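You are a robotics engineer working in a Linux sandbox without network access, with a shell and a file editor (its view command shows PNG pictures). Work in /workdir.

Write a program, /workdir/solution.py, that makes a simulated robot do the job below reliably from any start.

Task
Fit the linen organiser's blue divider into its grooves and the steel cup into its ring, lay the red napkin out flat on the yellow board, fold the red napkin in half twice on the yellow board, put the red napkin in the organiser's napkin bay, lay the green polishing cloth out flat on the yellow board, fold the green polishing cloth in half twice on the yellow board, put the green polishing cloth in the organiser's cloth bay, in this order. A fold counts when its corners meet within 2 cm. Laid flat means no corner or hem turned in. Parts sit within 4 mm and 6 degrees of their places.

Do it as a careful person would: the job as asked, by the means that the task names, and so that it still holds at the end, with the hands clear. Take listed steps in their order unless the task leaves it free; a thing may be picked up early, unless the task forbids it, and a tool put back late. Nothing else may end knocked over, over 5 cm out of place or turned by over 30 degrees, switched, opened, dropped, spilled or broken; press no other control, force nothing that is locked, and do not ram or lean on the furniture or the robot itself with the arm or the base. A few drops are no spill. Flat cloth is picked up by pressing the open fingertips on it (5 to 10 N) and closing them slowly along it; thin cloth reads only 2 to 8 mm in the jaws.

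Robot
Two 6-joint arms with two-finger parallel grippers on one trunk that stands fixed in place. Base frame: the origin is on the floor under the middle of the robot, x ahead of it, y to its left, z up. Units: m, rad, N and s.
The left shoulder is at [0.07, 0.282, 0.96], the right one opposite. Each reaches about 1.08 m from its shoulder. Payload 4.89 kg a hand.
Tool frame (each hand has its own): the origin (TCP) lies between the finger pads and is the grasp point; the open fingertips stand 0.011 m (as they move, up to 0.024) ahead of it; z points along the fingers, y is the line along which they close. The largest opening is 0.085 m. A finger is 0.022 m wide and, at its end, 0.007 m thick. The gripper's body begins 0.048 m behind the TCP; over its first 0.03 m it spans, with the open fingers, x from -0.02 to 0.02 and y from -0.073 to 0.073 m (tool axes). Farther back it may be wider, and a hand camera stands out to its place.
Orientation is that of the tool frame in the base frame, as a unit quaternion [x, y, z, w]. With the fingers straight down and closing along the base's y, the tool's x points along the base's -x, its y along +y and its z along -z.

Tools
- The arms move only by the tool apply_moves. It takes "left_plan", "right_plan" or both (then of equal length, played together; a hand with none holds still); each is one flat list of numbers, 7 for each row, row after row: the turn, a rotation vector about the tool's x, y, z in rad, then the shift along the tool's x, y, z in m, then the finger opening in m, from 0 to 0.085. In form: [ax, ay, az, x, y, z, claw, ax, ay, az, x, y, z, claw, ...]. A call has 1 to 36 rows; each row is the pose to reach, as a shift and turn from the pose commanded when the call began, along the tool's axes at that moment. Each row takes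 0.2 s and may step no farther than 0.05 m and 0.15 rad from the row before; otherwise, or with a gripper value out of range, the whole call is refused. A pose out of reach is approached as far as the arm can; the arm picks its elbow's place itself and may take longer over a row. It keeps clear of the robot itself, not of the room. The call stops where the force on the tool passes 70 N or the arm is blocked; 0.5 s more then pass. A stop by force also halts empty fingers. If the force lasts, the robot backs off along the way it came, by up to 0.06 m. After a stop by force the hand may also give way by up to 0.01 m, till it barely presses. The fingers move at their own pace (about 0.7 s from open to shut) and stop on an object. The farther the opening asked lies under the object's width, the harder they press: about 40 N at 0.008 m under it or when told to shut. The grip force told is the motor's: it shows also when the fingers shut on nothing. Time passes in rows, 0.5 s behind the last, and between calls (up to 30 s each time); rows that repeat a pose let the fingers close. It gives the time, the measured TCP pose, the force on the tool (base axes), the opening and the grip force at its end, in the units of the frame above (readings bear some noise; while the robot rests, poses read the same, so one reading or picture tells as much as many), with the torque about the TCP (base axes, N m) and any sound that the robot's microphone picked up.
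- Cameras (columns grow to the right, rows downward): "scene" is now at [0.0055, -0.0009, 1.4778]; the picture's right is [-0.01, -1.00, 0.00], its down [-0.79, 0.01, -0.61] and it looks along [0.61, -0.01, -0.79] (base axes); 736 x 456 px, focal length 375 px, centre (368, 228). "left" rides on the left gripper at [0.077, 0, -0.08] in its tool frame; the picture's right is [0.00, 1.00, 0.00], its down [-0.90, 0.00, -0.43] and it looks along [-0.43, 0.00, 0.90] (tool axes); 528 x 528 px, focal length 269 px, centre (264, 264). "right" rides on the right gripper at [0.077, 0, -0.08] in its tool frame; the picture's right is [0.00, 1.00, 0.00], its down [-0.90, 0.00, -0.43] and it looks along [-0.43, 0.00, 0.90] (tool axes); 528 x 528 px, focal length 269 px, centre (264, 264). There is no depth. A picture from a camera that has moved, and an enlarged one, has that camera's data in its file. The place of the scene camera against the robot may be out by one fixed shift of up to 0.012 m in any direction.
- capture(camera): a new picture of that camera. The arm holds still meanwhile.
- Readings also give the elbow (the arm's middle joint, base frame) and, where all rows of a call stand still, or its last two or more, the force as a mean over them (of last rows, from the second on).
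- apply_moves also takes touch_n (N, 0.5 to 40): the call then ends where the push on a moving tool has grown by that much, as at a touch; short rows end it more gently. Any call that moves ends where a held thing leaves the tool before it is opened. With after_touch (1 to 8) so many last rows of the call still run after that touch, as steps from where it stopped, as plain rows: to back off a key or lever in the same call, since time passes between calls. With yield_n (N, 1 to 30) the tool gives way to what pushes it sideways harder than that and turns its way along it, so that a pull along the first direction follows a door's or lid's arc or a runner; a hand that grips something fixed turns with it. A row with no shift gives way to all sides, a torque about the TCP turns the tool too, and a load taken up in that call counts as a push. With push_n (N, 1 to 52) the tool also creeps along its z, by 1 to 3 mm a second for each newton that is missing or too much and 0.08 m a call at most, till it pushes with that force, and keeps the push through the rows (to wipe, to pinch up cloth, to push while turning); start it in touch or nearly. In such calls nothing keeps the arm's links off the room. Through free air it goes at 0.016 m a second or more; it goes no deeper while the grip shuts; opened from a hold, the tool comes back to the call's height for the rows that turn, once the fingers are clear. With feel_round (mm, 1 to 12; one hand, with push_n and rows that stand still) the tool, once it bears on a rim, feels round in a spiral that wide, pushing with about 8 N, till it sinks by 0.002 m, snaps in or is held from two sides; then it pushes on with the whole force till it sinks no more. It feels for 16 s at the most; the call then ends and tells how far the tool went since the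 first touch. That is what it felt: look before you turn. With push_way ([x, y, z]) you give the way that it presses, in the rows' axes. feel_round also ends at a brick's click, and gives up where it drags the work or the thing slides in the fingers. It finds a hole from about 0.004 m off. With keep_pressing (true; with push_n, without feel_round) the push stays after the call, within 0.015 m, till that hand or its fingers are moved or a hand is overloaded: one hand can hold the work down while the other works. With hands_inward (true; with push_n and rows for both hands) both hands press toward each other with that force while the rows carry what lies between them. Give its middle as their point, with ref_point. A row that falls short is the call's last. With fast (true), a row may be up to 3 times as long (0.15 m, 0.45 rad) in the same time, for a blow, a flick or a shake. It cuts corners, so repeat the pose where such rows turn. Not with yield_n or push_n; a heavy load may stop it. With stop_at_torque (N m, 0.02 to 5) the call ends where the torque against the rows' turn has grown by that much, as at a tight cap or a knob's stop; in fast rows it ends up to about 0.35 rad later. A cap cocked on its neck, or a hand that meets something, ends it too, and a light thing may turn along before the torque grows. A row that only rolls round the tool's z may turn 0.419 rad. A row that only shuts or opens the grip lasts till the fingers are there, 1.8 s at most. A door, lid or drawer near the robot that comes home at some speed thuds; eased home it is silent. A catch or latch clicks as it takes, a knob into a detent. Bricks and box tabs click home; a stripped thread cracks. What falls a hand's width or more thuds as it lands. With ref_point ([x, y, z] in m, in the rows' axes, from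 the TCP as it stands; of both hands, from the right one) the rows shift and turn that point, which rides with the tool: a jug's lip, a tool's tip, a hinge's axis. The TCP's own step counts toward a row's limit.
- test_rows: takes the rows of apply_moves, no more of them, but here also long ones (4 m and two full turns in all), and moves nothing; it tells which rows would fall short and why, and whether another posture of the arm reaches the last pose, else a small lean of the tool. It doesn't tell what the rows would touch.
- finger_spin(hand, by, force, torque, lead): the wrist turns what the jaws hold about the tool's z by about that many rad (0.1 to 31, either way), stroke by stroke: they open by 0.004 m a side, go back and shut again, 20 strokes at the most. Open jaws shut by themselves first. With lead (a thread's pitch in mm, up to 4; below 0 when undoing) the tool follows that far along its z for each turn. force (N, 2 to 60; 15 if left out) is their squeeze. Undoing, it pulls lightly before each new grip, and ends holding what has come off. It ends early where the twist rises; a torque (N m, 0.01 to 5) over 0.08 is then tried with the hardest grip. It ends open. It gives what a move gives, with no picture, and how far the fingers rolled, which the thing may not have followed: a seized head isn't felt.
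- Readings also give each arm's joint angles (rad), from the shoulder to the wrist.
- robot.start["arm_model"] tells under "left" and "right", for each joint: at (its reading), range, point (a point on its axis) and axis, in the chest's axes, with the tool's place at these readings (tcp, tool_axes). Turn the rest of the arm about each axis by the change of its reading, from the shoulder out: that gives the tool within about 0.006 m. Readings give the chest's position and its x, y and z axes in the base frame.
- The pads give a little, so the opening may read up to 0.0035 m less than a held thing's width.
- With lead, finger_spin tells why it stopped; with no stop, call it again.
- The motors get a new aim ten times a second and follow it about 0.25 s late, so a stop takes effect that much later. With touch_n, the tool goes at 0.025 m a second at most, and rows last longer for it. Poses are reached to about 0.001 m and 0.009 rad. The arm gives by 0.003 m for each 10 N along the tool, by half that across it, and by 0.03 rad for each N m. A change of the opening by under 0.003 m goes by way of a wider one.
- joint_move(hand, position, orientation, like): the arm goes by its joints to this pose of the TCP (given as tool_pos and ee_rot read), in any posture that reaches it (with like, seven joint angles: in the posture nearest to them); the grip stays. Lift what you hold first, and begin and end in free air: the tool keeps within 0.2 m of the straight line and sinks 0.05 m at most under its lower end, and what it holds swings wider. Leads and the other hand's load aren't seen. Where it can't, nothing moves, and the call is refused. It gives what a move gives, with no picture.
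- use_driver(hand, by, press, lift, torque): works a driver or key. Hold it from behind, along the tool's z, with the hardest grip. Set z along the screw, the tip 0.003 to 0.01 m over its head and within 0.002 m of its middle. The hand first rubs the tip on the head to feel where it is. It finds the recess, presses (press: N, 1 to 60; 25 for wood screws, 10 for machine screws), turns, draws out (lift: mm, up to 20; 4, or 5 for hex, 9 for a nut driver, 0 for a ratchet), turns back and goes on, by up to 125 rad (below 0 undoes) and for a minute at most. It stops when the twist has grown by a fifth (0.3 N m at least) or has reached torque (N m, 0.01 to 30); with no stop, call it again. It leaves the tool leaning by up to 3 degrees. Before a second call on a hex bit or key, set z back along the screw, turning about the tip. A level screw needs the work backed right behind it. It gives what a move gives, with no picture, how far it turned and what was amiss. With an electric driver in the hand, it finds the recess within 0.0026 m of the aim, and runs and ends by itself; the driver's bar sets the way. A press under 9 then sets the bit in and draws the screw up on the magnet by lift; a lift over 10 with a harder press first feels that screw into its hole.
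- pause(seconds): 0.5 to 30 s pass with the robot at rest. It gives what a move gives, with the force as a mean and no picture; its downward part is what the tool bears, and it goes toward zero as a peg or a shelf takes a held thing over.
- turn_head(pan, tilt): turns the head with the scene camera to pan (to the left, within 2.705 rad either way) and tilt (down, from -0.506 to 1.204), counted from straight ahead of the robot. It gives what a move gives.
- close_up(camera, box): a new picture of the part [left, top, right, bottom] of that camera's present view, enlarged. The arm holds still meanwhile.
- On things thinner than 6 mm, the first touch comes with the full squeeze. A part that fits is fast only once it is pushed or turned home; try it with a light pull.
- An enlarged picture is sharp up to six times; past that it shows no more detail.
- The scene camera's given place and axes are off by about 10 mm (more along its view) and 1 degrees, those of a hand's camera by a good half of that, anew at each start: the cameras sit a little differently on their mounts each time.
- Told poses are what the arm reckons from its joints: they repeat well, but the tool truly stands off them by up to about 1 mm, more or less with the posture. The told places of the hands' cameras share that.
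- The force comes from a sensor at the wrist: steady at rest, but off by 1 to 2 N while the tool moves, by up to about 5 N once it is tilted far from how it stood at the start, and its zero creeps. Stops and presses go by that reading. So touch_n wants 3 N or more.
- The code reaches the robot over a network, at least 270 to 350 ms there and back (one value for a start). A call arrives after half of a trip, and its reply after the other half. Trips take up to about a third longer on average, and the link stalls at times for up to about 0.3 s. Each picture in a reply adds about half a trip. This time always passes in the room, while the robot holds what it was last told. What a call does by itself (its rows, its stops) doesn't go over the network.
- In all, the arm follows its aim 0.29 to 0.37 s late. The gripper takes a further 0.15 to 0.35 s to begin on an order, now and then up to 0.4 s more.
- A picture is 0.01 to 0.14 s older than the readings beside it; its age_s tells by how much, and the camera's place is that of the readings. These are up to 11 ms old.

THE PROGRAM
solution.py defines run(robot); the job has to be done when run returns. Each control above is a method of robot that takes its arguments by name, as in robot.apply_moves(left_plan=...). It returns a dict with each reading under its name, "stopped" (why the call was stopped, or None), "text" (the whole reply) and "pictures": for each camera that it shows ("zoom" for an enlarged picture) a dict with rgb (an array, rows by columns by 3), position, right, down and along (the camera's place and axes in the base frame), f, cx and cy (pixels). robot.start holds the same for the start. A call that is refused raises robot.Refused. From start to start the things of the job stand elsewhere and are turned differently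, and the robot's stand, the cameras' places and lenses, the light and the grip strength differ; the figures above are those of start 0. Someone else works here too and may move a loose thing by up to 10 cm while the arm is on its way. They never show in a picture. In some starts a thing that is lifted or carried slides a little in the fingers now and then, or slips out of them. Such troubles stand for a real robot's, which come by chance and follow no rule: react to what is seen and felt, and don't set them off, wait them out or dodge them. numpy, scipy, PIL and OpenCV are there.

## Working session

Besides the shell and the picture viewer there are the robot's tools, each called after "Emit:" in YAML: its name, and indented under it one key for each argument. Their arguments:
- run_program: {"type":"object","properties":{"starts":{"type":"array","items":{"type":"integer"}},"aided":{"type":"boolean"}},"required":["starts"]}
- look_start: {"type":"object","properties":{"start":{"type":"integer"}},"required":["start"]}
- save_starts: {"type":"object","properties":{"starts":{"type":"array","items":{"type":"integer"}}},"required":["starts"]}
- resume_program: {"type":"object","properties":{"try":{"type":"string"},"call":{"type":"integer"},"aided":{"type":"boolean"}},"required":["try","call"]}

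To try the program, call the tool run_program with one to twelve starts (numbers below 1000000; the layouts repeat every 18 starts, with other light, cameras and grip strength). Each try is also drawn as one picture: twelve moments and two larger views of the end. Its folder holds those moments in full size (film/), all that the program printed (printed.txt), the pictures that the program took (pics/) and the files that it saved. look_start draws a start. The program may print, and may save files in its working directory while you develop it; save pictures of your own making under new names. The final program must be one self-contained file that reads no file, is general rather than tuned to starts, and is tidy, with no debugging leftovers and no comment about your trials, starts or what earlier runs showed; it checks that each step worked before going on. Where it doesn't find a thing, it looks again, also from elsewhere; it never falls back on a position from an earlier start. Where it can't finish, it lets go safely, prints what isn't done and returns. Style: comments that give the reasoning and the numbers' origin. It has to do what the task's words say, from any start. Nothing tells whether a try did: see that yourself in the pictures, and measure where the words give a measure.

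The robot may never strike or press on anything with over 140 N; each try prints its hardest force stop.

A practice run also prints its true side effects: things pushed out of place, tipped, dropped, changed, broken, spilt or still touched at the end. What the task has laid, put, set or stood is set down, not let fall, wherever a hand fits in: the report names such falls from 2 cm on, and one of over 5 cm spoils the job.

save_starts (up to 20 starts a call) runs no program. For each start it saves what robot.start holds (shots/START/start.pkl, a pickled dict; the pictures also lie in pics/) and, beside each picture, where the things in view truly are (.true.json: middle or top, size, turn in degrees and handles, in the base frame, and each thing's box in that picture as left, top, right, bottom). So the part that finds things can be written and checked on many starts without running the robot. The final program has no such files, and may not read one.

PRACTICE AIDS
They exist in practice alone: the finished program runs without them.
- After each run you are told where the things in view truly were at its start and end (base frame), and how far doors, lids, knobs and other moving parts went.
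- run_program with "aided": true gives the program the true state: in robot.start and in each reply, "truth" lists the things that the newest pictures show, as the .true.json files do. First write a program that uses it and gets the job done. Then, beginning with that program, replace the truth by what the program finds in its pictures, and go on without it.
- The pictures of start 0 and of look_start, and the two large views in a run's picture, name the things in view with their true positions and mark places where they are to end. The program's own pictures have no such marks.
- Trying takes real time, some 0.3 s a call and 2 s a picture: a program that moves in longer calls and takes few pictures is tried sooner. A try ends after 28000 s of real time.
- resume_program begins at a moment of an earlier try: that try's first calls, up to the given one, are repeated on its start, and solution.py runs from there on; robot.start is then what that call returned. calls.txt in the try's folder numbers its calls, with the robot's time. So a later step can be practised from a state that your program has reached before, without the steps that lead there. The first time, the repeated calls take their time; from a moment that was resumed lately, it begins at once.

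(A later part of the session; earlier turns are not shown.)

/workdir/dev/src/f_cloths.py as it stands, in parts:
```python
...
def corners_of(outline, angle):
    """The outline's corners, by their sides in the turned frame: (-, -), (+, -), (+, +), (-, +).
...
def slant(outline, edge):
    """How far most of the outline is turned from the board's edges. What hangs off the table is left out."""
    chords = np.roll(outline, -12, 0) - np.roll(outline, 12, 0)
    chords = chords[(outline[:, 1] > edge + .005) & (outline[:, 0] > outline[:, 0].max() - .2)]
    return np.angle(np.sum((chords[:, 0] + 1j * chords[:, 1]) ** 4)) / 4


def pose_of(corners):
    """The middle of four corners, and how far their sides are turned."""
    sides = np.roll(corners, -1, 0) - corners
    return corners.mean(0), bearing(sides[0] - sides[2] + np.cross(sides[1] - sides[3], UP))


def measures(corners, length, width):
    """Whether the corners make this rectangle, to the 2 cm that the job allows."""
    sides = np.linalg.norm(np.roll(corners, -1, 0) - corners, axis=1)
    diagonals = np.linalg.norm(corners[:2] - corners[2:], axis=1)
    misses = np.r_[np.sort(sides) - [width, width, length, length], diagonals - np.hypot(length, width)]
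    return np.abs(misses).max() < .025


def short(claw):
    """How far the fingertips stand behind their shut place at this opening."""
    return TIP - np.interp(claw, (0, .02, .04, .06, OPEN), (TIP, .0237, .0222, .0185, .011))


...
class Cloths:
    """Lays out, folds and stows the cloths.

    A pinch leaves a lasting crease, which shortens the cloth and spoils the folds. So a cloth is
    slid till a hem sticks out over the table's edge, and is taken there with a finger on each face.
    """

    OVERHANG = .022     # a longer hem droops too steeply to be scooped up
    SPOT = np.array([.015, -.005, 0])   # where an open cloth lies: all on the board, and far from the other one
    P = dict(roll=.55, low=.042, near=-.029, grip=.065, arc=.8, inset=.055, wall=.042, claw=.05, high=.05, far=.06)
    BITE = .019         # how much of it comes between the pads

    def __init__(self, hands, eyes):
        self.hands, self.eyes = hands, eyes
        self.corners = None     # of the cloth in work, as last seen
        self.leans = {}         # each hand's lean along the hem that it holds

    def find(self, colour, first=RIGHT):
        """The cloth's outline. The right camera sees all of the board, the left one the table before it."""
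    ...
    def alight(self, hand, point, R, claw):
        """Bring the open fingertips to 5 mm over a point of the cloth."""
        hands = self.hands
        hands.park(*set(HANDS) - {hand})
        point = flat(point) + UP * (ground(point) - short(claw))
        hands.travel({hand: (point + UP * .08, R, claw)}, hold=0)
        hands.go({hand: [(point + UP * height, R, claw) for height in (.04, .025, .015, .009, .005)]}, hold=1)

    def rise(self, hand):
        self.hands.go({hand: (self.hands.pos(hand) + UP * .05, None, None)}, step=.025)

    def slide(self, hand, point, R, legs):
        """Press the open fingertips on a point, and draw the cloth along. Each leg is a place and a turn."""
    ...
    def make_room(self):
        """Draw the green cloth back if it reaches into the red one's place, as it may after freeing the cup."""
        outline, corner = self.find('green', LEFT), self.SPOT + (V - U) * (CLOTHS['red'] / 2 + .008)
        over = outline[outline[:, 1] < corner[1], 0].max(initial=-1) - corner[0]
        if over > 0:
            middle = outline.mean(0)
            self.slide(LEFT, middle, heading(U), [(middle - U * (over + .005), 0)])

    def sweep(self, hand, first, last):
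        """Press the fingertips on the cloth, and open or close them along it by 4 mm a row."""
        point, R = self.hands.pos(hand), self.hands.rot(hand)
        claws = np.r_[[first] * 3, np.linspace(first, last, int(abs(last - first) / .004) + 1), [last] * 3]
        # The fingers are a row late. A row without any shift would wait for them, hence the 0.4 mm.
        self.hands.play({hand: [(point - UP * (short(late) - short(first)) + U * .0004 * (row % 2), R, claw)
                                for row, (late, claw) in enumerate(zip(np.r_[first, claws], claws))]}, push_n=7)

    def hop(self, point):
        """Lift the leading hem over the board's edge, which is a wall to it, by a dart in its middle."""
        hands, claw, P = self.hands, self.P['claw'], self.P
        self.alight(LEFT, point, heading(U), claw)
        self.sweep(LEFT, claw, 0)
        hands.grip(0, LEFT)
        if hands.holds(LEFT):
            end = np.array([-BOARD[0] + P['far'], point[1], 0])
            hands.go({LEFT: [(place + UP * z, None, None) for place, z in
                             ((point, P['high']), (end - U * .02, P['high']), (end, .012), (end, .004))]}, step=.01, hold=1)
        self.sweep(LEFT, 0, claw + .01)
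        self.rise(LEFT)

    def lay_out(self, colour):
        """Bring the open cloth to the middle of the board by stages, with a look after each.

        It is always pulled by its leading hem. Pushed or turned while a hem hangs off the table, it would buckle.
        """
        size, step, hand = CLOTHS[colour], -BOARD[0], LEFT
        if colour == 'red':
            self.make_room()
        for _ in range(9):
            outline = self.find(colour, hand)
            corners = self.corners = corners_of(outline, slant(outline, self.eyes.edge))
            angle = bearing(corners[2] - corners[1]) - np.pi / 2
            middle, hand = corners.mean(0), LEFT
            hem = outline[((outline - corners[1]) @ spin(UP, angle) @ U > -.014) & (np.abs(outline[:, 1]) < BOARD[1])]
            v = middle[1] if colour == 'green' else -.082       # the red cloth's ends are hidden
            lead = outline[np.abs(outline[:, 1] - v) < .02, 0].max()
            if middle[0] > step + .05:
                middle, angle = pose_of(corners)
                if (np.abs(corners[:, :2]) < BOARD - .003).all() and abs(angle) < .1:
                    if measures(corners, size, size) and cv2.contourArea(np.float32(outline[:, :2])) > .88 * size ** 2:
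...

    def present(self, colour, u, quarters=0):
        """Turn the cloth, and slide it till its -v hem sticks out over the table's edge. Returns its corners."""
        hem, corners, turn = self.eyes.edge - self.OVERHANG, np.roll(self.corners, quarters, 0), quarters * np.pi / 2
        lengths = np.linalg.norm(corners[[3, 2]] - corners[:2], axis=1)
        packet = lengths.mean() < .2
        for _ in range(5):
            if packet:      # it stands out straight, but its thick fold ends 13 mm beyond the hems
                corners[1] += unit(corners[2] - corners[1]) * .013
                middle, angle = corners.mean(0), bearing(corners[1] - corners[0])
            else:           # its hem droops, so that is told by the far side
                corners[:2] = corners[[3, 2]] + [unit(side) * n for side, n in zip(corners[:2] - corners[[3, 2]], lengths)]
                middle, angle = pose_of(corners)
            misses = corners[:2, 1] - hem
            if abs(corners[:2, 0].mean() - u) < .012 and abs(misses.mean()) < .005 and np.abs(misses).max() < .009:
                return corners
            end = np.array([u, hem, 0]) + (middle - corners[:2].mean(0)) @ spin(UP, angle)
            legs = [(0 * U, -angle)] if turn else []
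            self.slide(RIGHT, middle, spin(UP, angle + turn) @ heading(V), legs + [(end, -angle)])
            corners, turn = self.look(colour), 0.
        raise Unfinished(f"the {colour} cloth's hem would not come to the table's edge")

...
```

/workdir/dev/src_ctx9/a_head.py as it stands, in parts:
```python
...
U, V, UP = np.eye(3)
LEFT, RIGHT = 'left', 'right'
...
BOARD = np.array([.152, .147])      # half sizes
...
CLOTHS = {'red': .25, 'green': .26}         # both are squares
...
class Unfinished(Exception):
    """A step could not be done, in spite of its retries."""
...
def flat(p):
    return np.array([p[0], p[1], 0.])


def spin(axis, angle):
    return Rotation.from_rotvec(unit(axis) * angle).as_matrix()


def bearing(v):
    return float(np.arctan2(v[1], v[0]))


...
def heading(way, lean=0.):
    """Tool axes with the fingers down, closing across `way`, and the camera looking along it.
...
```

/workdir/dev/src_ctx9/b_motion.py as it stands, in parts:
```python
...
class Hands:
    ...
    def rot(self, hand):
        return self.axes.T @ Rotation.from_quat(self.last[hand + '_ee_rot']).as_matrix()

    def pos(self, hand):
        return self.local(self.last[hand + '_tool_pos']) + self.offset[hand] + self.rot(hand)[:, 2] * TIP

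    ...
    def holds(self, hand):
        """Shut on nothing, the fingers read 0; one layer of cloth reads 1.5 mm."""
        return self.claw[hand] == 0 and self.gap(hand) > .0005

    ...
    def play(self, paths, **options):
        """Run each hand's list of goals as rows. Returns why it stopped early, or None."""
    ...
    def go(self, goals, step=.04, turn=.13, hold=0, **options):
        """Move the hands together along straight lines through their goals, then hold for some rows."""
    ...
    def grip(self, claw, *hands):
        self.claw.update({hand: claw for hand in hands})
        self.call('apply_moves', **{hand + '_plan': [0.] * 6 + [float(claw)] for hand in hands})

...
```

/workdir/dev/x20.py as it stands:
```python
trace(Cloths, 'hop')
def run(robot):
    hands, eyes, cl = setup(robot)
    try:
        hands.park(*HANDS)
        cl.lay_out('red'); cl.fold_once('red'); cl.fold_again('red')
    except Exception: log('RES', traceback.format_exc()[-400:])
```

View /tmp/m.png

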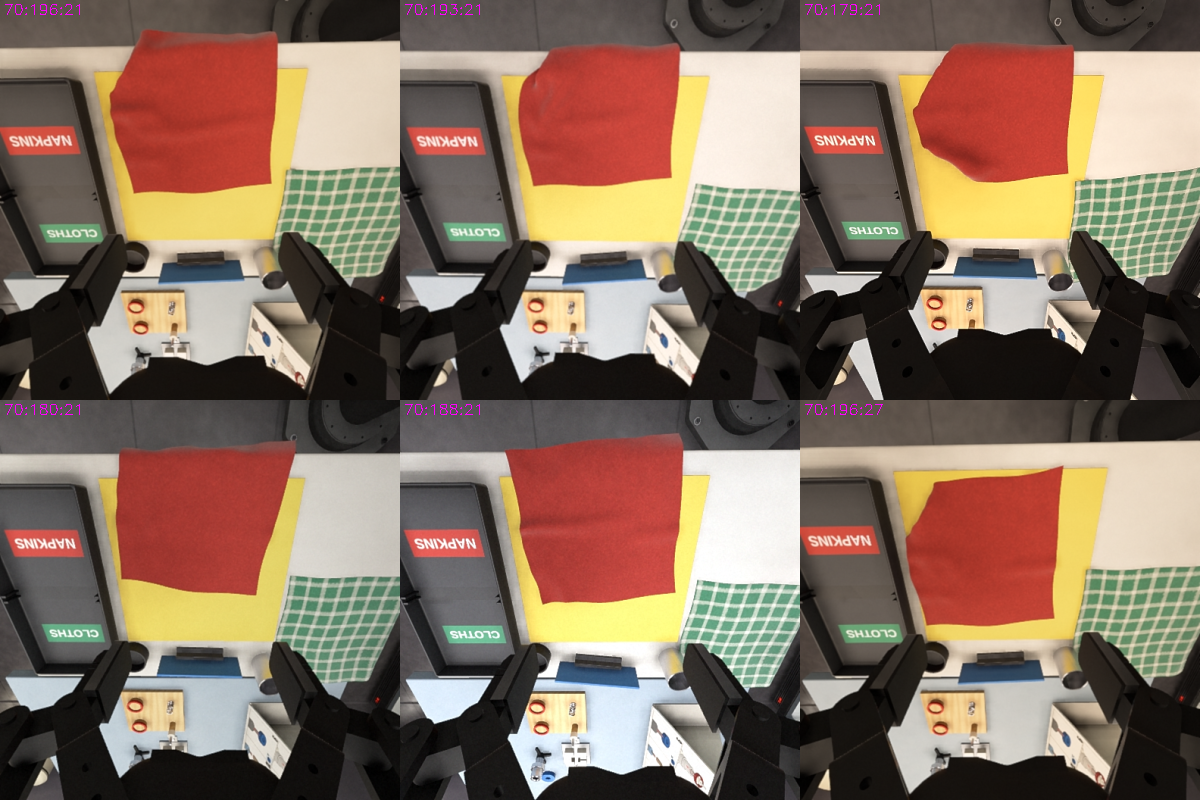

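```bash
cd /workdir; python3 - <<'E'
p='dev/src/f_cloths.py'; s=open(p).read()
a=s.index("    def sweep(self"); b=s.index('    def present(self')
new='''    def sweep(self, hand, first, last):
        """Press the fingertips on the cloth, and move the -v one along it by 4 mm a row. The other stays."""
        point, R = self.hands.pos(hand), self.hands.rot(hand)
        claws = np.r_[[first] * 3, np.linspace(first, last, int(abs(last - first) / .004) + 1), [last] * 4]
        # The fingers are a row late. A row without any shift would wait for them, hence the 0.4 mm.
        self.hands.play({hand: [(point + R @ [.0004 * (row % 2), (first - late) / 2, short(late) - short(first)], R, claw)
                                for row, (late, claw) in enumerate(zip(np.r_[first, claws], claws))]}, push_n=7)

    def hop(self, point, angle):
        """Lead the cloth over the board's edge, which is a wall to a hem that meets it squarely.

        The hem is lifted by a dart near its end, and that end goes first. So the rest of the hem
        comes aslant, and each part of it is lifted by the one before.
        """
        hands, claw, P = self.hands, self.P['claw'], self.P
        R = spin(UP, angle) @ heading(U)
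        self.alight(LEFT, point, R, claw)
        self.sweep(LEFT, claw, 0)
        hands.grip(0, LEFT)
        if hands.holds(LEFT):
            start, high, far, yaw = flat(hands.pos(LEFT)), P['high'], P['far'], P['yaw']
            hands.go({LEFT: [(start + [u, v, z], spin(UP, turn) @ R, None) for u, v, z, turn in
                             ((0, .01, high, 0), (.055, .025, high, yaw * .6), (far - .01, .005, high, yaw),
                              (far, .025, .012, yaw), (far, .025, .004, yaw))]}, step=.01, hold=1)
        self.sweep(LEFT, 0, claw + .006)
        self.rise(LEFT)

    def lay_out(self, colour):
        """Bring the open cloth to the middle of the board by stages, with a look after each.

        It is always pulled by its leading hem. Pushed or turned while a hem hangs off the table, it would buckle.
        """
        size, step, edge, hand = CLOTHS[colour], -BOARD[0], self.eyes.edge, LEFT
        if colour == 'red':
            self.make_room()
        for _ in range(9):
            outline = self.find(colour, hand)
            corners = self.corners = corners_of(outline, slant(outline, edge))
            angle = bearing(corners[2] - corners[1]) - np.pi / 2
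            middle, ahead, hand = corners.mean(0), spin(UP, angle) @ U, LEFT
            hem = outline[((outline - corners[1]) @ ahead > -.014) & (np.abs(outline[:, 1]) < BOARD[1])]
            lead = corners[1:3].mean(0) - ahead * .025
            if middle[0] > step + .08:
                middle, angle = pose_of(corners)
                if (np.abs(corners[:, :2]) < BOARD - .002).all() and abs(angle) < .1:
                    if measures(corners, size, size) and cv2.contourArea(np.float32(outline[:, :2])) > .88 * size ** 2:
                        return
                    break
                self.slide(RIGHT, middle, spin(UP, angle) @ heading(V), [(self.SPOT, -angle)])
                hand = RIGHT
            elif middle[1] > .04:
                point, back = corners[:2].mean(0) + V * .035, max(corners[1:3, 0].max() - step + .004, 0)
                self.slide(LEFT, point, heading(V), [(point - U * back, 0), (point - U * back - V * (middle[1] + .01), 0)])
            elif hem[:, 0].min() < step + .003:
                v = edge + .012 if corners[1, 1] < edge + .005 else corners[1, 1] + .04
                v += self.P['claw'] / 2
                self.hop(np.array([min(hem[np.abs(hem[:, 1] - v).argmin(), 0] - .018, step - .018), v, 0]), angle)
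            elif lead[0] < step + .015:
                self.slide(LEFT, lead - U * .05, heading(U), [((step - .016, lead[1]), 0)])
            else:
                self.slide(RIGHT, lead, spin(UP, angle) @ heading(U), [((self.SPOT[0] + size / 2 - .03, lead[1]), -.6 * angle)])
                hand = RIGHT
        raise Unfinished(f'the {colour} cloth would not lie flat on the board')

'''
s=s[:a]+new+s[b:]
s=s.replace("high=.05, far=.06)","high=.04, far=.115, yaw=.42)")
open(p,'w').write(s)
E
dev/mk.sh dbg.py hooks.py x20.py
```

```text
ok
```

Emit:
run_program:
  starts: [195,196,188,193,171,179]
  aided: true

```text
start 195: the program ran to its end; ended at 197 s after 78 calls; force stops 0; side effects: none; picture: runs/071_start195/film.png
truly, at the start (base frame, m): divider middle [0.795, 0.131, 0.773], turned -45.0 degrees; straw cup middle [0.694, 0.227, 0.775], turned 135.0 degrees; red napkin middle [0.384, 0.131, 0.737], its own corners [[0.214, 0.138, 0.705], [0.395, -0.032, 0.708], [0.556, 0.133, 0.741], [0.382, 0.298, 0.719]], 96% lying open; yellow board top [0.651, -0.01, 0.744], turned -45.0 degrees; organiser's napkin bay top [0.799, -0.229, 0.745], turned -45.0 degrees; green polishing cloth middle [0.533, 0.282, 0.739], its own corners [[0.35, 0.28, 0.715], [0.519, 0.098, 0.742], [0.713, 0.275, 0.741], [0.541, 0.46, 0.722]], 100% lying open; organiser's cloth bay top [0.922, -0.106, 0.745], turned -45.0 degrees; linen organiser middle [0.84, -0.147, 0.757], turned -45.0 degrees; divider rest middle [0.795, 0.131, 0.75], turned -45.0 degrees
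truly, at the end (base frame, m): divider middle [0.795, 0.131, 0.773], turned -45.0 degrees; straw cup middle [0.694, 0.227, 0.775], turned 135.0 degrees; red napkin middle [0.597, 0.033, 0.749], its own corners [[0.599, 0.116, 0.745], [0.597, 0.112, 0.747], [0.593, 0.115, 0.749], [0.596, 0.116, 0.745]], 28% lying open; yellow board top [0.651, -0.01, 0.744], turned -45.0 degrees; organiser's napkin bay top [0.799, -0.229, 0.745], turned -45.0 degrees; green polishing cloth middle [0.533, 0.281, 0.739], its own corners [[0.354, 0.272, 0.71], [0.522, 0.098, 0.741], [0.713, 0.276, 0.741], [0.54, 0.458, 0.721]], 100% lying open; organiser's cloth bay top [0.922, -0.106, 0.745], turned -45.0 degrees; divider rest middle [0.795, 0.131, 0.75], turned -45.0 degrees; linen organiser middle [0.84, -0.147, 0.757], turned -45.0 degrees; valve spring middle [0.933, 0.17, 0.763], turned 135.0 degrees

start 196: the program ran to its end; ended at 92 s after 36 calls; force stops 0; side effects: none; picture: runs/071_start196/film.png
truly, at the start (base frame, m): divider middle [0.761, 0.025, 0.773], turned -43.0 degrees; straw cup middle [0.657, 0.113, 0.775], turned 131.0 degrees; red napkin middle [0.361, 0.035, 0.739], its own corners [[0.179, 0.032, 0.733], [0.358, -0.141, 0.731], [0.534, 0.035, 0.741], [0.358, 0.208, 0.73]], 100% lying open; yellow board top [0.615, -0.116, 0.744], turned -45.0 degrees; organiser's napkin bay top [0.764, -0.335, 0.745], turned -45.0 degrees; green polishing cloth middle [0.511, 0.171, 0.741], its own corners [[0.32, 0.162, 0.739], [0.511, -0.013, 0.747], [0.692, 0.177, 0.741], [0.503, 0.351, 0.73]], 100% lying open; organiser's cloth bay top [0.887, -0.212, 0.745], turned -45.0 degrees; linen organiser middle [0.804, -0.253, 0.757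], turned -45.0 degrees; divider rest middle [0.761, 0.025, 0.75], turned -43.0 degrees
truly, at the end (base frame, m): divider middle [0.761, 0.025, 0.773], turned -43.0 degrees; straw cup middle [0.657, 0.113, 0.775], turned 131.0 degrees; red napkin middle [0.634, -0.147, 0.747], its own corners [[0.467, -0.118, 0.745], [0.616, -0.308, 0.745], [0.74, -0.119, 0.745], [0.626, 0.012, 0.745]], 85% lying open; yellow board top [0.615, -0.116, 0.744], turned -45.0 degrees; organiser's napkin bay top [0.764, -0.335, 0.745], turned -45.0 degrees; green polishing cloth middle [0.511, 0.17, 0.741], its own corners [[0.321, 0.159, 0.737], [0.514, -0.013, 0.747], [0.692, 0.177, 0.741], [0.501, 0.351, 0.731]], 100% lying open; organiser's cloth bay top [0.887, -0.212, 0.745], turned -45.0 degrees; divider rest middle [0.761, 0.025, 0.75], turned -43.0 degrees; linen organiser middle [0.804, -0.253, 0.757], turned -45.0 degrees; valve spring middle [0.898, 0.064, 0.763], turned 135.0 degrees

start 188: the program ran to its end; ended at 143 s after 56 calls; force stops 0; side effects: none; picture: runs/071_start188/film.png
truly, at the start (base frame, m): divider middle [0.911, 0.092, 0.773], turned -51.0 degrees; straw cup middle [0.788, 0.189, 0.775], turned 136.0 degrees; red napkin middle [0.517, 0.116, 0.74], its own corners [[0.341, 0.119, 0.717], [0.5, -0.06, 0.739], [0.69, 0.106, 0.741], [0.527, 0.288, 0.729]], 100% lying open; yellow board top [0.757, -0.045, 0.744], turned -45.0 degrees; organiser's napkin bay top [0.905, -0.264, 0.745], turned -45.0 degrees; green polishing cloth middle [0.656, 0.266, 0.739], its own corners [[0.473, 0.259, 0.716], [0.647, 0.082, 0.742], [0.837, 0.263, 0.741], [0.666, 0.436, 0.71]], 100% lying open; organiser's cloth bay top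 [1.028, -0.141, 0.745], turned -45.0 degrees
truly, at the end (base frame, m): divider middle [0.911, 0.092, 0.773], turned -51.0 degrees; straw cup middle [0.788, 0.189, 0.775], turned 136.0 degrees; red napkin middle [0.76, -0.079, 0.748], its own corners [[0.614, -0.015, 0.745], [0.681, -0.169, 0.745], [0.844, -0.08, 0.745], [0.763, 0.053, 0.745]], 64% lying open; yellow board top [0.757, -0.045, 0.744], turned -45.0 degrees; organiser's napkin bay top [0.905, -0.264, 0.745], turned -45.0 degrees; green polishing cloth middle [0.657, 0.265, 0.738], its own corners [[0.478, 0.25, 0.71], [0.65, 0.082, 0.743], [0.836, 0.264, 0.741], [0.665, 0.432, 0.707]], 100% lying open; organiser's cloth bay top [1.028, -0.141, 0.745], turned -45.0 degrees; divider rest middle [0.911, 0.092, 0.75], turned -51.0 degrees; linen organiser middle [0.946, -0.182, 0.757], turned -45.0 degrees; valve spring middle [1.039, 0.134, 0.763], turned 135.0 degrees

start 193: the program ran to its end; ended at 216 s after 84 calls; force stops 0; side effects: none; picture: runs/071_start193/film.png
truly, at the start (base frame, m): divider middle [0.826, 0.169, 0.773], turned -39.0 degrees; straw cup middle [0.732, 0.253, 0.775], turned 137.0 degrees; red napkin middle [0.433, 0.167, 0.739], its own corners [[0.251, 0.179, 0.734], [0.425, 0.002, 0.71], [0.605, 0.154, 0.746], [0.443, 0.341, 0.738]], 100% lying open; yellow board top [0.686, 0.025, 0.744], turned -45.0 degrees; organiser's napkin bay top [0.834, -0.194, 0.745], turned -45.0 degrees; green polishing cloth middle [0.593, 0.34, 0.739], its own corners [[0.408, 0.34, 0.721], [0.581, 0.156, 0.742], [0.774, 0.335, 0.741], [0.595, 0.504, 0.705]], 100% lying open; organiser's cloth bay top [0.957, -0.071, 0.745], turned -45.0 degrees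; linen organiser middle [0.875, -0.111, 0.757], turned -45.0 degrees
truly, at the end (base frame, m): divider middle [0.826, 0.169, 0.773], turned -39.0 degrees; straw cup middle [0.732, 0.253, 0.775], turned 137.0 degrees; red napkin middle [0.632, 0.075, 0.75], its own corners [[0.629, 0.158, 0.746], [0.628, 0.156, 0.747], [0.627, 0.157, 0.749], [0.63, 0.155, 0.745]], 27% lying open; yellow board top [0.686, 0.025, 0.744], turned -45.0 degrees; organiser's napkin bay top [0.834, -0.194, 0.745], turned -45.0 degrees; green polishing cloth middle [0.594, 0.34, 0.739], its own corners [[0.414, 0.334, 0.711], [0.581, 0.156, 0.741], [0.774, 0.335, 0.741], [0.595, 0.505, 0.706]], 100% lying open; organiser's cloth bay top [0.957, -0.071, 0.745], turned -45.0 degrees; divider rest middle [0.826, 0.169, 0.75], turned -39.0 degrees; linen organiser middle [0.875, -0.111, 0.757], turned -45.0 degrees; valve spring middle [0.969, 0.205, 0.763], turned 135.0 degrees

start 171: the program ran to its end; ended at 202 s after 78 calls; force stops 0; side effects: none; picture: runs/071_start171/film.png
truly, at the start (base frame, m): divider middle [0.881, 0.128, 0.773], turned -49.0 degrees; straw cup middle [0.762, 0.244, 0.775], turned 134.0 degrees; red napkin middle [0.473, 0.136, 0.74], its own corners [[0.292, 0.144, 0.733], [0.462, -0.035, 0.721], [0.646, 0.126, 0.746], [0.481, 0.31, 0.736]], 100% lying open; yellow board top [0.721, -0.01, 0.744], turned -45.0 degrees; organiser's napkin bay top [0.87, -0.229, 0.745], turned -45.0 degrees; green polishing cloth middle [0.612, 0.293, 0.739], its own corners [[0.424, 0.276, 0.73], [0.62, 0.11, 0.745], [0.792, 0.307, 0.741], [0.611, 0.458, 0.703]], 99% lying open; organiser's cloth bay top [0.993, -0.106, 0.745],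 turned -45.0 degrees; linen organiser middle [0.91, -0.147, 0.757], turned -45.0 degrees; divider rest middle [0.881, 0.128, 0.75], turned -49.0 degrees
truly, at the end (base frame, m): divider middle [0.881, 0.128, 0.773], turned -49.0 degrees; straw cup middle [0.762, 0.244, 0.775], turned 134.0 degrees; red napkin middle [0.67, 0.035, 0.75], its own corners [[0.667, 0.115, 0.746], [0.67, 0.117, 0.746], [0.666, 0.12, 0.749], [0.666, 0.116, 0.745]], 28% lying open; yellow board top [0.721, -0.01, 0.744], turned -45.0 degrees; organiser's napkin bay top [0.87, -0.229, 0.745], turned -45.0 degrees; green polishing cloth middle [0.612, 0.291, 0.739], its own corners [[0.425, 0.27, 0.728], [0.623, 0.108, 0.745], [0.792, 0.308, 0.741], [0.61, 0.456, 0.702]], 100% lying open; organiser's cloth bay top [0.993, -0.106, 0.745], turned -45.0 degrees; divider rest middle [0.881, 0.128, 0.75], turned -49.0 degrees; linen organiser middle [0.91, -0.147, 0.757], turned -45.0 degrees; valve spring middle [1.004, 0.17, 0.763], turned 135.0 degrees

start 179: the program ran to its end; ended at 94 s after 36 calls; force stops 0; side effects: none; picture: runs/071_start179/film.png
truly, at the start (base frame, m): divider middle [0.798, 0.194, 0.773], turned -47.0 degrees; straw cup middle [0.711, 0.286, 0.775], turned 142.0 degrees; red napkin middle [0.392, 0.211, 0.739], its own corners [[0.22, 0.205, 0.712], [0.387, 0.042, 0.718], [0.565, 0.206, 0.741], [0.395, 0.385, 0.732]], 100% lying open; yellow board top [0.651, 0.061, 0.744], turned -45.0 degrees; organiser's napkin bay top [0.799, -0.158, 0.745], turned -45.0 degrees; green polishing cloth middle [0.551, 0.351, 0.741], its own corners [[0.361, 0.326, 0.742], [0.567, 0.167, 0.747], [0.73, 0.373, 0.741], [0.532, 0.524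, 0.717]], 100% lying open; organiser's cloth bay top [0.922, -0.035, 0.745], turned -45.0 degrees; divider rest middle [0.798, 0.194, 0.75], turned -47.0 degrees; linen organiser middle [0.84, -0.076, 0.757], turned -45.0 degrees; measure leaflet middle [0.885, 0.6, 0.873], turned 45.0 degrees; valve spring middle [0.933, 0.24, 0.763], turned 135.0 degrees
truly, at the end (base frame, m): divider middle [0.798, 0.194, 0.773], turned -47.0 degrees; straw cup middle [0.711, 0.286, 0.775], turned 142.0 degrees; red napkin middle [0.667, 0.036, 0.746], its own corners [[0.489, 0.036, 0.745], [0.659, -0.133, 0.753], [0.749, 0.064, 0.745], [0.672, 0.207, 0.745]], 92% lying open; yellow board top [0.651, 0.061, 0.744], turned -45.0 degrees; organiser's napkin bay top [0.799, -0.158, 0.745], turned -45.0 degrees; green polishing cloth middle [0.551, 0.35, 0.741], its own corners [[0.362, 0.324, 0.741], [0.568, 0.168, 0.749], [0.73, 0.373, 0.741], [0.531, 0.524, 0.718]], 100% lying open; organiser's cloth bay top [0.922, -0.035, 0.745], turned -45.0 degrees; divider rest middle [0.798, 0.194, 0.75], turned -47.0 degrees; linen organiser middle [0.84, -0.076, 0.757], turned -45.0 degrees; valve spring middle [0.933, 0.24, 0.763], turned 135.0 degrees
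```

```bash
cd /workdir; ls dev dev/src; wc -l dev/src/*; cat dev/mk.sh; ls runs | tail -20
```

```text
dev:
both.py
cal0.py
cal1.py
cal2.py
colours.py
crop.py
dbg.py
e1.py
e10.py
e11.py
e12.py
e2.py
e3.py
e4.py
e5.py
e6.py
e7.py
e8.py
e9.py
f1.py
hooks.py
kin.py
last.sh
lib0.py
lib1.py
lv.sh
lvn.sh
mk.sh
mont.py
nv.py
old_cloths.py
plan.py
pv.py
queue
r1.py
reach.py
res.sh
src
src_ctx7
src_ctx8
src_ctx9
state
sum.py
t1.py
t2.py
t3.py
tab.py
tv1.py
tv2.py
tv3.py
tv4.py
use.sh
x0.py
x1.py
x10.py
x11.py
x12.py
x13.py
x14.py
x15.py
x16.py
x17.py
x18.py
x2.py
x20.py
x21.py
x3.py
x4.py
x5.py
x6.py
x7.py
x8.py
x9.py

dev/src:
a_head.py
b_motion.py
c_vision.py
d_eyes.py
e_parts.py
f_cloths.py
g_run.py
   89 dev/src/a_head.py
  175 dev/src/b_motion.py
  190 dev/src/c_vision.py
  149 dev/src/d_eyes.py
  232 dev/src/e_parts.py
  325 dev/src/f_cloths.py
   33 dev/src/g_run.py
 1193 total
#!/bin/bash
cd /workdir/dev; cat src/[a-x]_*.py "$@" > ../solution.py; python3 -m py_compile ../solution.py && echo ok
068_start184
068_start185
068_start190
068_start193
068_start196
069_start179
069_start185
069_start196
070_start179
070_start180
070_start187
070_start188
070_start193
070_start196
071_start171
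071_start179
071_start188
071_start193
071_start195
071_start196
```

```bash
cd /workdir; cat dev/src/f_cloths.py
```

```text
# ---------------------------------------------------------------- the cloths

def corners_of(outline, angle):
    """The outline's corners, by their sides in the turned frame: (-, -), (+, -), (+, +), (-, +).

    Blur rounds a corner off by about a pixel, 2 mm, which is added again.
    """
    ways = np.array([-U - V, U - V, U + V, V - U]) @ spin(UP, angle).T
    return outline[(outline @ ways.T).argmax(0)] + ways * .002


def slant(outline, edge):
    """How far most of the outline is turned from the board's edges. What hangs off the table is left out."""
    chords = np.roll(outline, -12, 0) - np.roll(outline, 12, 0)
    chords = chords[(outline[:, 1] > edge + .005) & (outline[:, 0] > outline[:, 0].max() - .2)]
    return np.angle(np.sum((chords[:, 0] + 1j * chords[:, 1]) ** 4)) / 4


def pose_of(corners):
    """The middle of four corners, and how far their sides are turned."""
    sides = np.roll(corners, -1, 0) - corners
    return corners.mean(0), bearing(sides[0] - sides[2] + np.cross(sides[1] - sides[3], UP))


def measures(corners, length, width):
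    """Whether the corners make this rectangle, to the 2 cm that the job allows."""
    sides = np.linalg.norm(np.roll(corners, -1, 0) - corners, axis=1)
    diagonals = np.linalg.norm(corners[:2] - corners[2:], axis=1)
    misses = np.r_[np.sort(sides) - [width, width, length, length], diagonals - np.hypot(length, width)]
    return np.abs(misses).max() < .025


def short(claw):
    """How far the fingertips stand behind their shut place at this opening."""
    return TIP - np.interp(claw, (0, .02, .04, .06, OPEN), (TIP, .0237, .0222, .0185, .011))


def rolled(roll, lean=0.):
    """Tool axes with the fingers swung from straight down toward +v, closing in that same plane."""
    return spin(U, roll) @ heading(U, lean)


class Cloths:
    """Lays out, folds and stows the cloths.

    A pinch leaves a lasting crease, which shortens the cloth and spoils the folds. So a cloth is
    slid till a hem sticks out over the table's edge, and is taken there with a finger on each face.
    """

    OVERHANG = .022     # a longer hem droops too steeply to be scooped up
    SPOT = np.array([.015, -.005, 0])   # where an open cloth lies: all on the board, and far from the other one
    P = dict(roll=.55, low=.042, near=-.029, grip=.065, arc=.8, inset=.055, wall=.042, claw=.05, high=.04, far=.115, yaw=.42)
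    BITE = .019         # how much of it comes between the pads

    def __init__(self, hands, eyes):
        self.hands, self.eyes = hands, eyes
        self.corners = None     # of the cloth in work, as last seen
        self.leans = {}         # each hand's lean along the hem that it holds

    def find(self, colour, first=RIGHT):
        """The cloth's outline. The right camera sees all of the board, the left one the table before it."""
        stations = {RIGHT: ((0, -.11, .34), V), LEFT: ((-.30, 0, .33), U)}
        for hand in sorted(HANDS, key=lambda hand: hand != first):
            self.hands.park(*set(HANDS) - {hand})
            outline = self.eyes.look(hand, *stations[hand]).cloth(colour)
            if outline is not None:
                return outline
        raise Unfinished(f'the {colour} cloth was not found')

    def look(self, colour, first=RIGHT):
        outline = self.find(colour, first)
        self.corners = corners_of(outline, slant(outline, self.eyes.edge))
        return self.corners

    def alight(self, hand, point, R, claw):
        """Bring the open fingertips to 5 mm over a point of the cloth."""
        hands = self.hands
        hands.park(*set(HANDS) - {hand})
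        point = flat(point) + UP * (ground(point) - short(claw))
        hands.travel({hand: (point + UP * .08, R, claw)}, hold=0)
        hands.go({hand: [(point + UP * height, R, claw) for height in (.04, .025, .015, .009, .005)]}, hold=1)

    def rise(self, hand):
        self.hands.go({hand: (self.hands.pos(hand) + UP * .05, None, None)}, step=.025)

    def slide(self, hand, point, R, legs):
        """Press the open fingertips on a point, and draw the cloth along. Each leg is a place and a turn."""
        hands = self.hands
        self.alight(hand, point, R, OPEN)
        stops = [flat(hands.pos(hand))] * 4
        for place, angle in legs:
            change = np.r_[place[:2], angle] - stops[-1]
            rows = int(max(np.linalg.norm(change[:2]) / .012, abs(change[2]) / .06)) + 2
            stops += list(stops[-1] + np.outer(np.arange(1, rows + 1) / rows, change))
        stops += stops[-1:]
        for first in range(0, len(stops), 36):
            height = hands.pos(hand)[2]
            hands.play({hand: [(np.array([u, v, height]), spin(UP, angle) @ R, OPEN)
                               for u, v, angle in stops[first:first + 36]]}, push_n=7)
        self.rise(hand)

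    def scoop(self, hand, u, lean=0.):
        """Take the hem that sticks out over the table's edge. True if the fingers hold it.

        Shut on straight, the drooping hem would buckle. So the lower finger first rises along the
        table's face till it carries the hem, and then stays where it is while the upper one comes down.
        """
        hands, R, claw = self.hands, rolled(1., lean), .06
        self.leans[hand] = lean
        corner = rolled(1.)[:, 2] * .011 * abs(np.sin(lean))    # a leaning finger leads with a corner

        def lower_tip(v, z, claw):
            tip = np.array([u, self.eyes.edge + v, TABLE + z]) - corner
            return tip + R[:, 2] * short(claw) + R[:, 1] * claw / 2, R, claw
        hands.travel({hand: lower_tip(-.028, -.028, claw)}, hold=0)
        hands.go({hand: lower_tip(-.004, -.028, claw)}, step=.01, hold=1)
        hands.go({hand: [lower_tip(-.004, 0, claw)] + [lower_tip(-.003, .001, left) for left in np.linspace(.05, 0, 6)]},
                 step=.008, hold=1)
        hands.grip(0, hand)
        if hands.holds(hand):
            return True
        self.draw_out(hand)
        return False

    def draw_out(self, *holding):
        """Open a little, and draw the lower finger out from under the hem."""
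        hands = self.hands
        hands.grip(.012, *holding)
        back = {hand: -V * np.sign(hands.rot(hand)[1, 2]) for hand in holding}
        hands.go({hand: [(hands.pos(hand) + back[hand] * x + UP * z, None, None) for x, z in ((.03, .003), (.04, .04))]
                  for hand in holding}, step=.008)

    def carry(self, grips, stops, step=.02, hold=0):
        """Move the hands, each at its own u, through stops of (v, z, roll)."""
        return self.hands.go({hand: [(np.array([u, v, z]), rolled(roll, self.leans[hand]), None) for v, z, roll in stops]
                              for hand, u in grips.items()}, step=step, hold=hold)

    def make_room(self):
        """Draw the green cloth back if it reaches into the red one's place, as it may after freeing the cup."""
        outline, corner = self.find('green', LEFT), self.SPOT + (V - U) * (CLOTHS['red'] / 2 + .008)
        over = outline[outline[:, 1] < corner[1], 0].max(initial=-1) - corner[0]
        if over > 0:
            middle = outline.mean(0)
            self.slide(LEFT, middle, heading(U), [(middle - U * (over + .005), 0)])

    def sweep(self, hand, first, last):
        """Press the fingertips on the cloth, and move the -v one along it by 4 mm a row. The other stays."""
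        point, R = self.hands.pos(hand), self.hands.rot(hand)
        claws = np.r_[[first] * 3, np.linspace(first, last, int(abs(last - first) / .004) + 1), [last] * 4]
        # The fingers are a row late. A row without any shift would wait for them, hence the 0.4 mm.
        self.hands.play({hand: [(point + R @ [.0004 * (row % 2), (first - late) / 2, short(late) - short(first)], R, claw)
                                for row, (late, claw) in enumerate(zip(np.r_[first, claws], claws))]}, push_n=7)

    def hop(self, point, angle):
        """Lead the cloth over the board's edge, which is a wall to a hem that meets it squarely.

        The hem is lifted by a dart near its end, and that end goes first. So the rest of the hem
        comes aslant, and each part of it is lifted by the one before.
        """
        hands, claw, P = self.hands, self.P['claw'], self.P
        R = spin(UP, angle) @ heading(U)
        self.alight(LEFT, point, R, claw)
        self.sweep(LEFT, claw, 0)
        hands.grip(0, LEFT)
        if hands.holds(LEFT):
            start, high, far, yaw = flat(hands.pos(LEFT)), P['high'], P['far'], P['yaw']
            hands.go({LEFT: [(start + [u, v, z], spin(UP, turn) @ R, None) for u, v, z, turn in
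                             ((0, .01, high, 0), (.055, .025, high, yaw * .6), (far - .01, .005, high, yaw),
                              (far, .025, .012, yaw), (far, .025, .004, yaw))]}, step=.01, hold=1)
        self.sweep(LEFT, 0, claw + .006)
        self.rise(LEFT)

    def lay_out(self, colour):
        """Bring the open cloth to the middle of the board by stages, with a look after each.

        It is always pulled by its leading hem. Pushed or turned while a hem hangs off the table, it would buckle.
        """
        size, step, edge, hand = CLOTHS[colour], -BOARD[0], self.eyes.edge, LEFT
        if colour == 'red':
            self.make_room()
        for _ in range(9):
            outline = self.find(colour, hand)
            corners = self.corners = corners_of(outline, slant(outline, edge))
            angle = bearing(corners[2] - corners[1]) - np.pi / 2
            middle, ahead, hand = corners.mean(0), spin(UP, angle) @ U, LEFT
            hem = outline[((outline - corners[1]) @ ahead > -.014) & (np.abs(outline[:, 1]) < BOARD[1])]
            lead = corners[1:3].mean(0) - ahead * .025
            if middle[0] > step + .08:
                middle, angle = pose_of(corners)
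                if (np.abs(corners[:, :2]) < BOARD - .002).all() and abs(angle) < .1:
                    if measures(corners, size, size) and cv2.contourArea(np.float32(outline[:, :2])) > .88 * size ** 2:
                        return
                    break
                self.slide(RIGHT, middle, spin(UP, angle) @ heading(V), [(self.SPOT, -angle)])
                hand = RIGHT
            elif middle[1] > .04:
                point, back = corners[:2].mean(0) + V * .035, max(corners[1:3, 0].max() - step + .004, 0)
                self.slide(LEFT, point, heading(V), [(point - U * back, 0), (point - U * back - V * (middle[1] + .01), 0)])
            elif hem[:, 0].min() < step + .003:
                v = edge + .012 if corners[1, 1] < edge + .005 else corners[1, 1] + .04
                v += self.P['claw'] / 2
                self.hop(np.array([min(hem[np.abs(hem[:, 1] - v).argmin(), 0] - .018, step - .018), v, 0]), angle)
            elif lead[0] < step + .015:
                self.slide(LEFT, lead - U * .05, heading(U), [((step - .016, lead[1]), 0)])
            else:
                self.slide(RIGHT, lead, spin(UP, angle) @ heading(U), [((self.SPOT[0] + size / 2 - .03, lead[1]), -.6 * angle)])
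                hand = RIGHT
        raise Unfinished(f'the {colour} cloth would not lie flat on the board')

    def present(self, colour, u, quarters=0):
        """Turn the cloth, and slide it till its -v hem sticks out over the table's edge. Returns its corners."""
        hem, corners, turn = self.eyes.edge - self.OVERHANG, np.roll(self.corners, quarters, 0), quarters * np.pi / 2
        lengths = np.linalg.norm(corners[[3, 2]] - corners[:2], axis=1)
        packet = lengths.mean() < .2
        for _ in range(5):
            if packet:      # it stands out straight, but its thick fold ends 13 mm beyond the hems
                corners[1] += unit(corners[2] - corners[1]) * .013
                middle, angle = corners.mean(0), bearing(corners[1] - corners[0])
            else:           # its hem droops, so that is told by the far side
                corners[:2] = corners[[3, 2]] + [unit(side) * n for side, n in zip(corners[:2] - corners[[3, 2]], lengths)]
                middle, angle = pose_of(corners)
            misses = corners[:2, 1] - hem
            if abs(corners[:2, 0].mean() - u) < .012 and abs(misses.mean()) < .005 and np.abs(misses).max() < .009:
                return corners
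            end = np.array([u, hem, 0]) + (middle - corners[:2].mean(0)) @ spin(UP, angle)
            legs = [(0 * U, -angle)] if turn else []
            self.slide(RIGHT, middle, spin(UP, angle + turn) @ heading(V), legs + [(end, -angle)])
            corners, turn = self.look(colour), 0.
        raise Unfinished(f"the {colour} cloth's hem would not come to the table's edge")

    def retreat(self, colour):
        """After a missed scoop, slide the cloth back from the table's edge, to measure it anew."""
        middle = self.look(colour).mean(0)
        self.slide(RIGHT, middle, heading(V), [(middle * U, 0)])
        self.look(colour)

    def fold_once(self, colour):
        """Lift the cloth by two corners, lay its free hem down, and lay the held hem on that one."""
        hands, edge, size = self.hands, self.eyes.edge, CLOTHS[colour]
        for _ in range(3):
            corners = self.present(colour, .01)
            grips = {LEFT: corners[0, 0] + .018, RIGHT: corners[1, 0] - .018}
            # This pose swings the right shoulder out of the place where the left wrist goes to scoop.
            hands.travel({RIGHT: (np.array([grips[RIGHT], .03, .15]), rolled(.9), .06)}, hold=0)
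            if self.scoop(LEFT, grips[LEFT]):
                self.carry({LEFT: grips[LEFT]}, [(edge, .004, .5)])
                if self.scoop(RIGHT, grips[RIGHT]):
                    break
                self.draw_out(LEFT)
            self.retreat(colour)
        else:
            raise Unfinished(f'the {colour} cloth could not be taken by its corners')
        hang, hem = size - self.BITE, -size / 4
        # Drawn in over the table's edge, the free hem is stroked backward and cannot turn under.
        self.carry(grips, [(edge + .007, .03, .5), (-.12, .15, .4), (-.12, hang + .02, .3), (edge - .033, hang + .02, .3),
                           (edge - .033, hang - .035, .3)], hold=2)
        self.carry(grips, [(hem + .06, hang - .035, .3), (hem + .15, hang - .123, .3), (hem + .085, .07, .35)], .013, 2)
        shifts = {}
        for hand, index, settling in ((LEFT, 0, .006), (RIGHT, 1, 0)):      # let go, the left corner falls back a little
            u = corners[index, 0]
            outline = self.eyes.snap(hand).cloth(colour, (u - .15, hem - .05), (u + .15, hem + .08), 2000)
            free = np.array([u, hem, 0]) if outline is None else corners_of(outline, 0)[index]
            shifts[hand] = free - corners[index] + V * settling
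        across = np.mean([shift[0] for shift in shifts.values()])
        hands.go({hand: [(np.array([grips[hand] + across, edge + shift[1] + v, z]), rolled(.9), None)
                         for v, z in ((.02, .035), (.003, .019))] for hand, shift in shifts.items()}, step=.01, hold=1)
        self.draw_out(*grips)
        if not measures(self.look(colour), size, size / 2):
            raise Unfinished(f"the {colour} cloth's first fold is not true")

    def fold_again(self, colour):
        """Carry one end of the strip over onto the other. If the strip hung, its two layers would splay."""
        size, quarters = CLOTHS[colour], -1
        for _ in range(3):
            corners, quarters = self.present(colour, -.062, quarters), 0
            grip = min(corners[0, 0] + self.P['grip'], -.058)     # only the left hand can roll over; it reaches no farther
            self.hands.park(RIGHT)
            if self.scoop(LEFT, grip):
                start, end = self.eyes.edge - .003, corners[3, 1] - self.BITE + .002
                # The arc is flatter than a half circle, so that it leaves the other end lying still.
                radius = (end - start) / 2
                self.carry({LEFT: grip}, [(start + radius * (1 - np.cos(angle)), self.P['arc'] * radius * np.sin(angle), roll)
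                                          for angle, roll in np.linspace((.3, 1.), (2.6, -.9), 9)], .015)
                self.carry({LEFT: grip + corners[3, 0] - corners[0, 0] + .003}, [(end, .019, -.9)], .01, 1)
                self.draw_out(LEFT)
                if measures(self.look(colour), size / 2, size / 2):
                    return
            self.retreat(colour)
            if not measures(self.corners, size, size / 2):
                break
        raise Unfinished(f"the {colour} cloth's second fold is not true")

    def stow(self, colour):
        """Take the packet by its open side, where the fold beside the fingers keeps the layers in line."""
        hands, edge, hang, quarters = self.hands, self.eyes.edge, CLOTHS[colour] / 2 - self.BITE, 1
        self.eyes.find_organiser()
        for _ in range(3):
            corners, quarters = self.present(colour, .03, quarters), 0
            grip = corners[0, 0] + self.P['inset']
            if self.scoop(RIGHT, grip):
                break
            self.retreat(colour)
        else:
            raise Unfinished(f'the folded {colour} cloth could not be taken')
        self.carry({RIGHT: grip}, [(edge + .007, .03, .9), (-.14, .18, .7)])
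        u, v, _ = self.eyes.in_organiser(BAYS[colour]) + U * (grip - corners[:2, 0].mean())
        self.carry({RIGHT: u}, [(v + .025, .18, .7)], hold=2)
        # The packet is laid down taut. The jaws stay flat and high: a sharp bend in them would last.
        roll, low, near = self.P['roll'], self.P['low'], self.P['near']
        self.carry({RIGHT: u}, [(v + .025, hang + .03, .7), (v + self.P['wall'], hang + .005, .7), (v + .01, hang - .02, .7),
                                (v + near, low, roll)], .01, 1)
        hands.grip(.012, RIGHT)
        self.carry({RIGHT: u}, [(v + near - .03 * np.sin(roll), low + .03 * np.cos(roll), roll), (v - .05, .12, roll)], .008)
        if not self.stowed(colour, self.eyes.look(RIGHT, *self.eyes.OVER_BAYS)):
            raise Unfinished(f'the {colour} cloth does not lie folded in its bay')

    def stowed(self, colour, view):
        bay, half = self.eyes.in_organiser(BAYS[colour])[:2], CLOTHS[colour] / 2
        outline = view.cloth(colour, bay - .13, bay + .13)
        if outline is None:
            return False
        # Off the board, the pale border is added all round, and the packet's height enlarges it too.
        middle, _, size = rectangle(outline)
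        return np.abs(middle[:2] - bay).max() < .03 and half - .03 < size[1] and size[0] < half + .045
```

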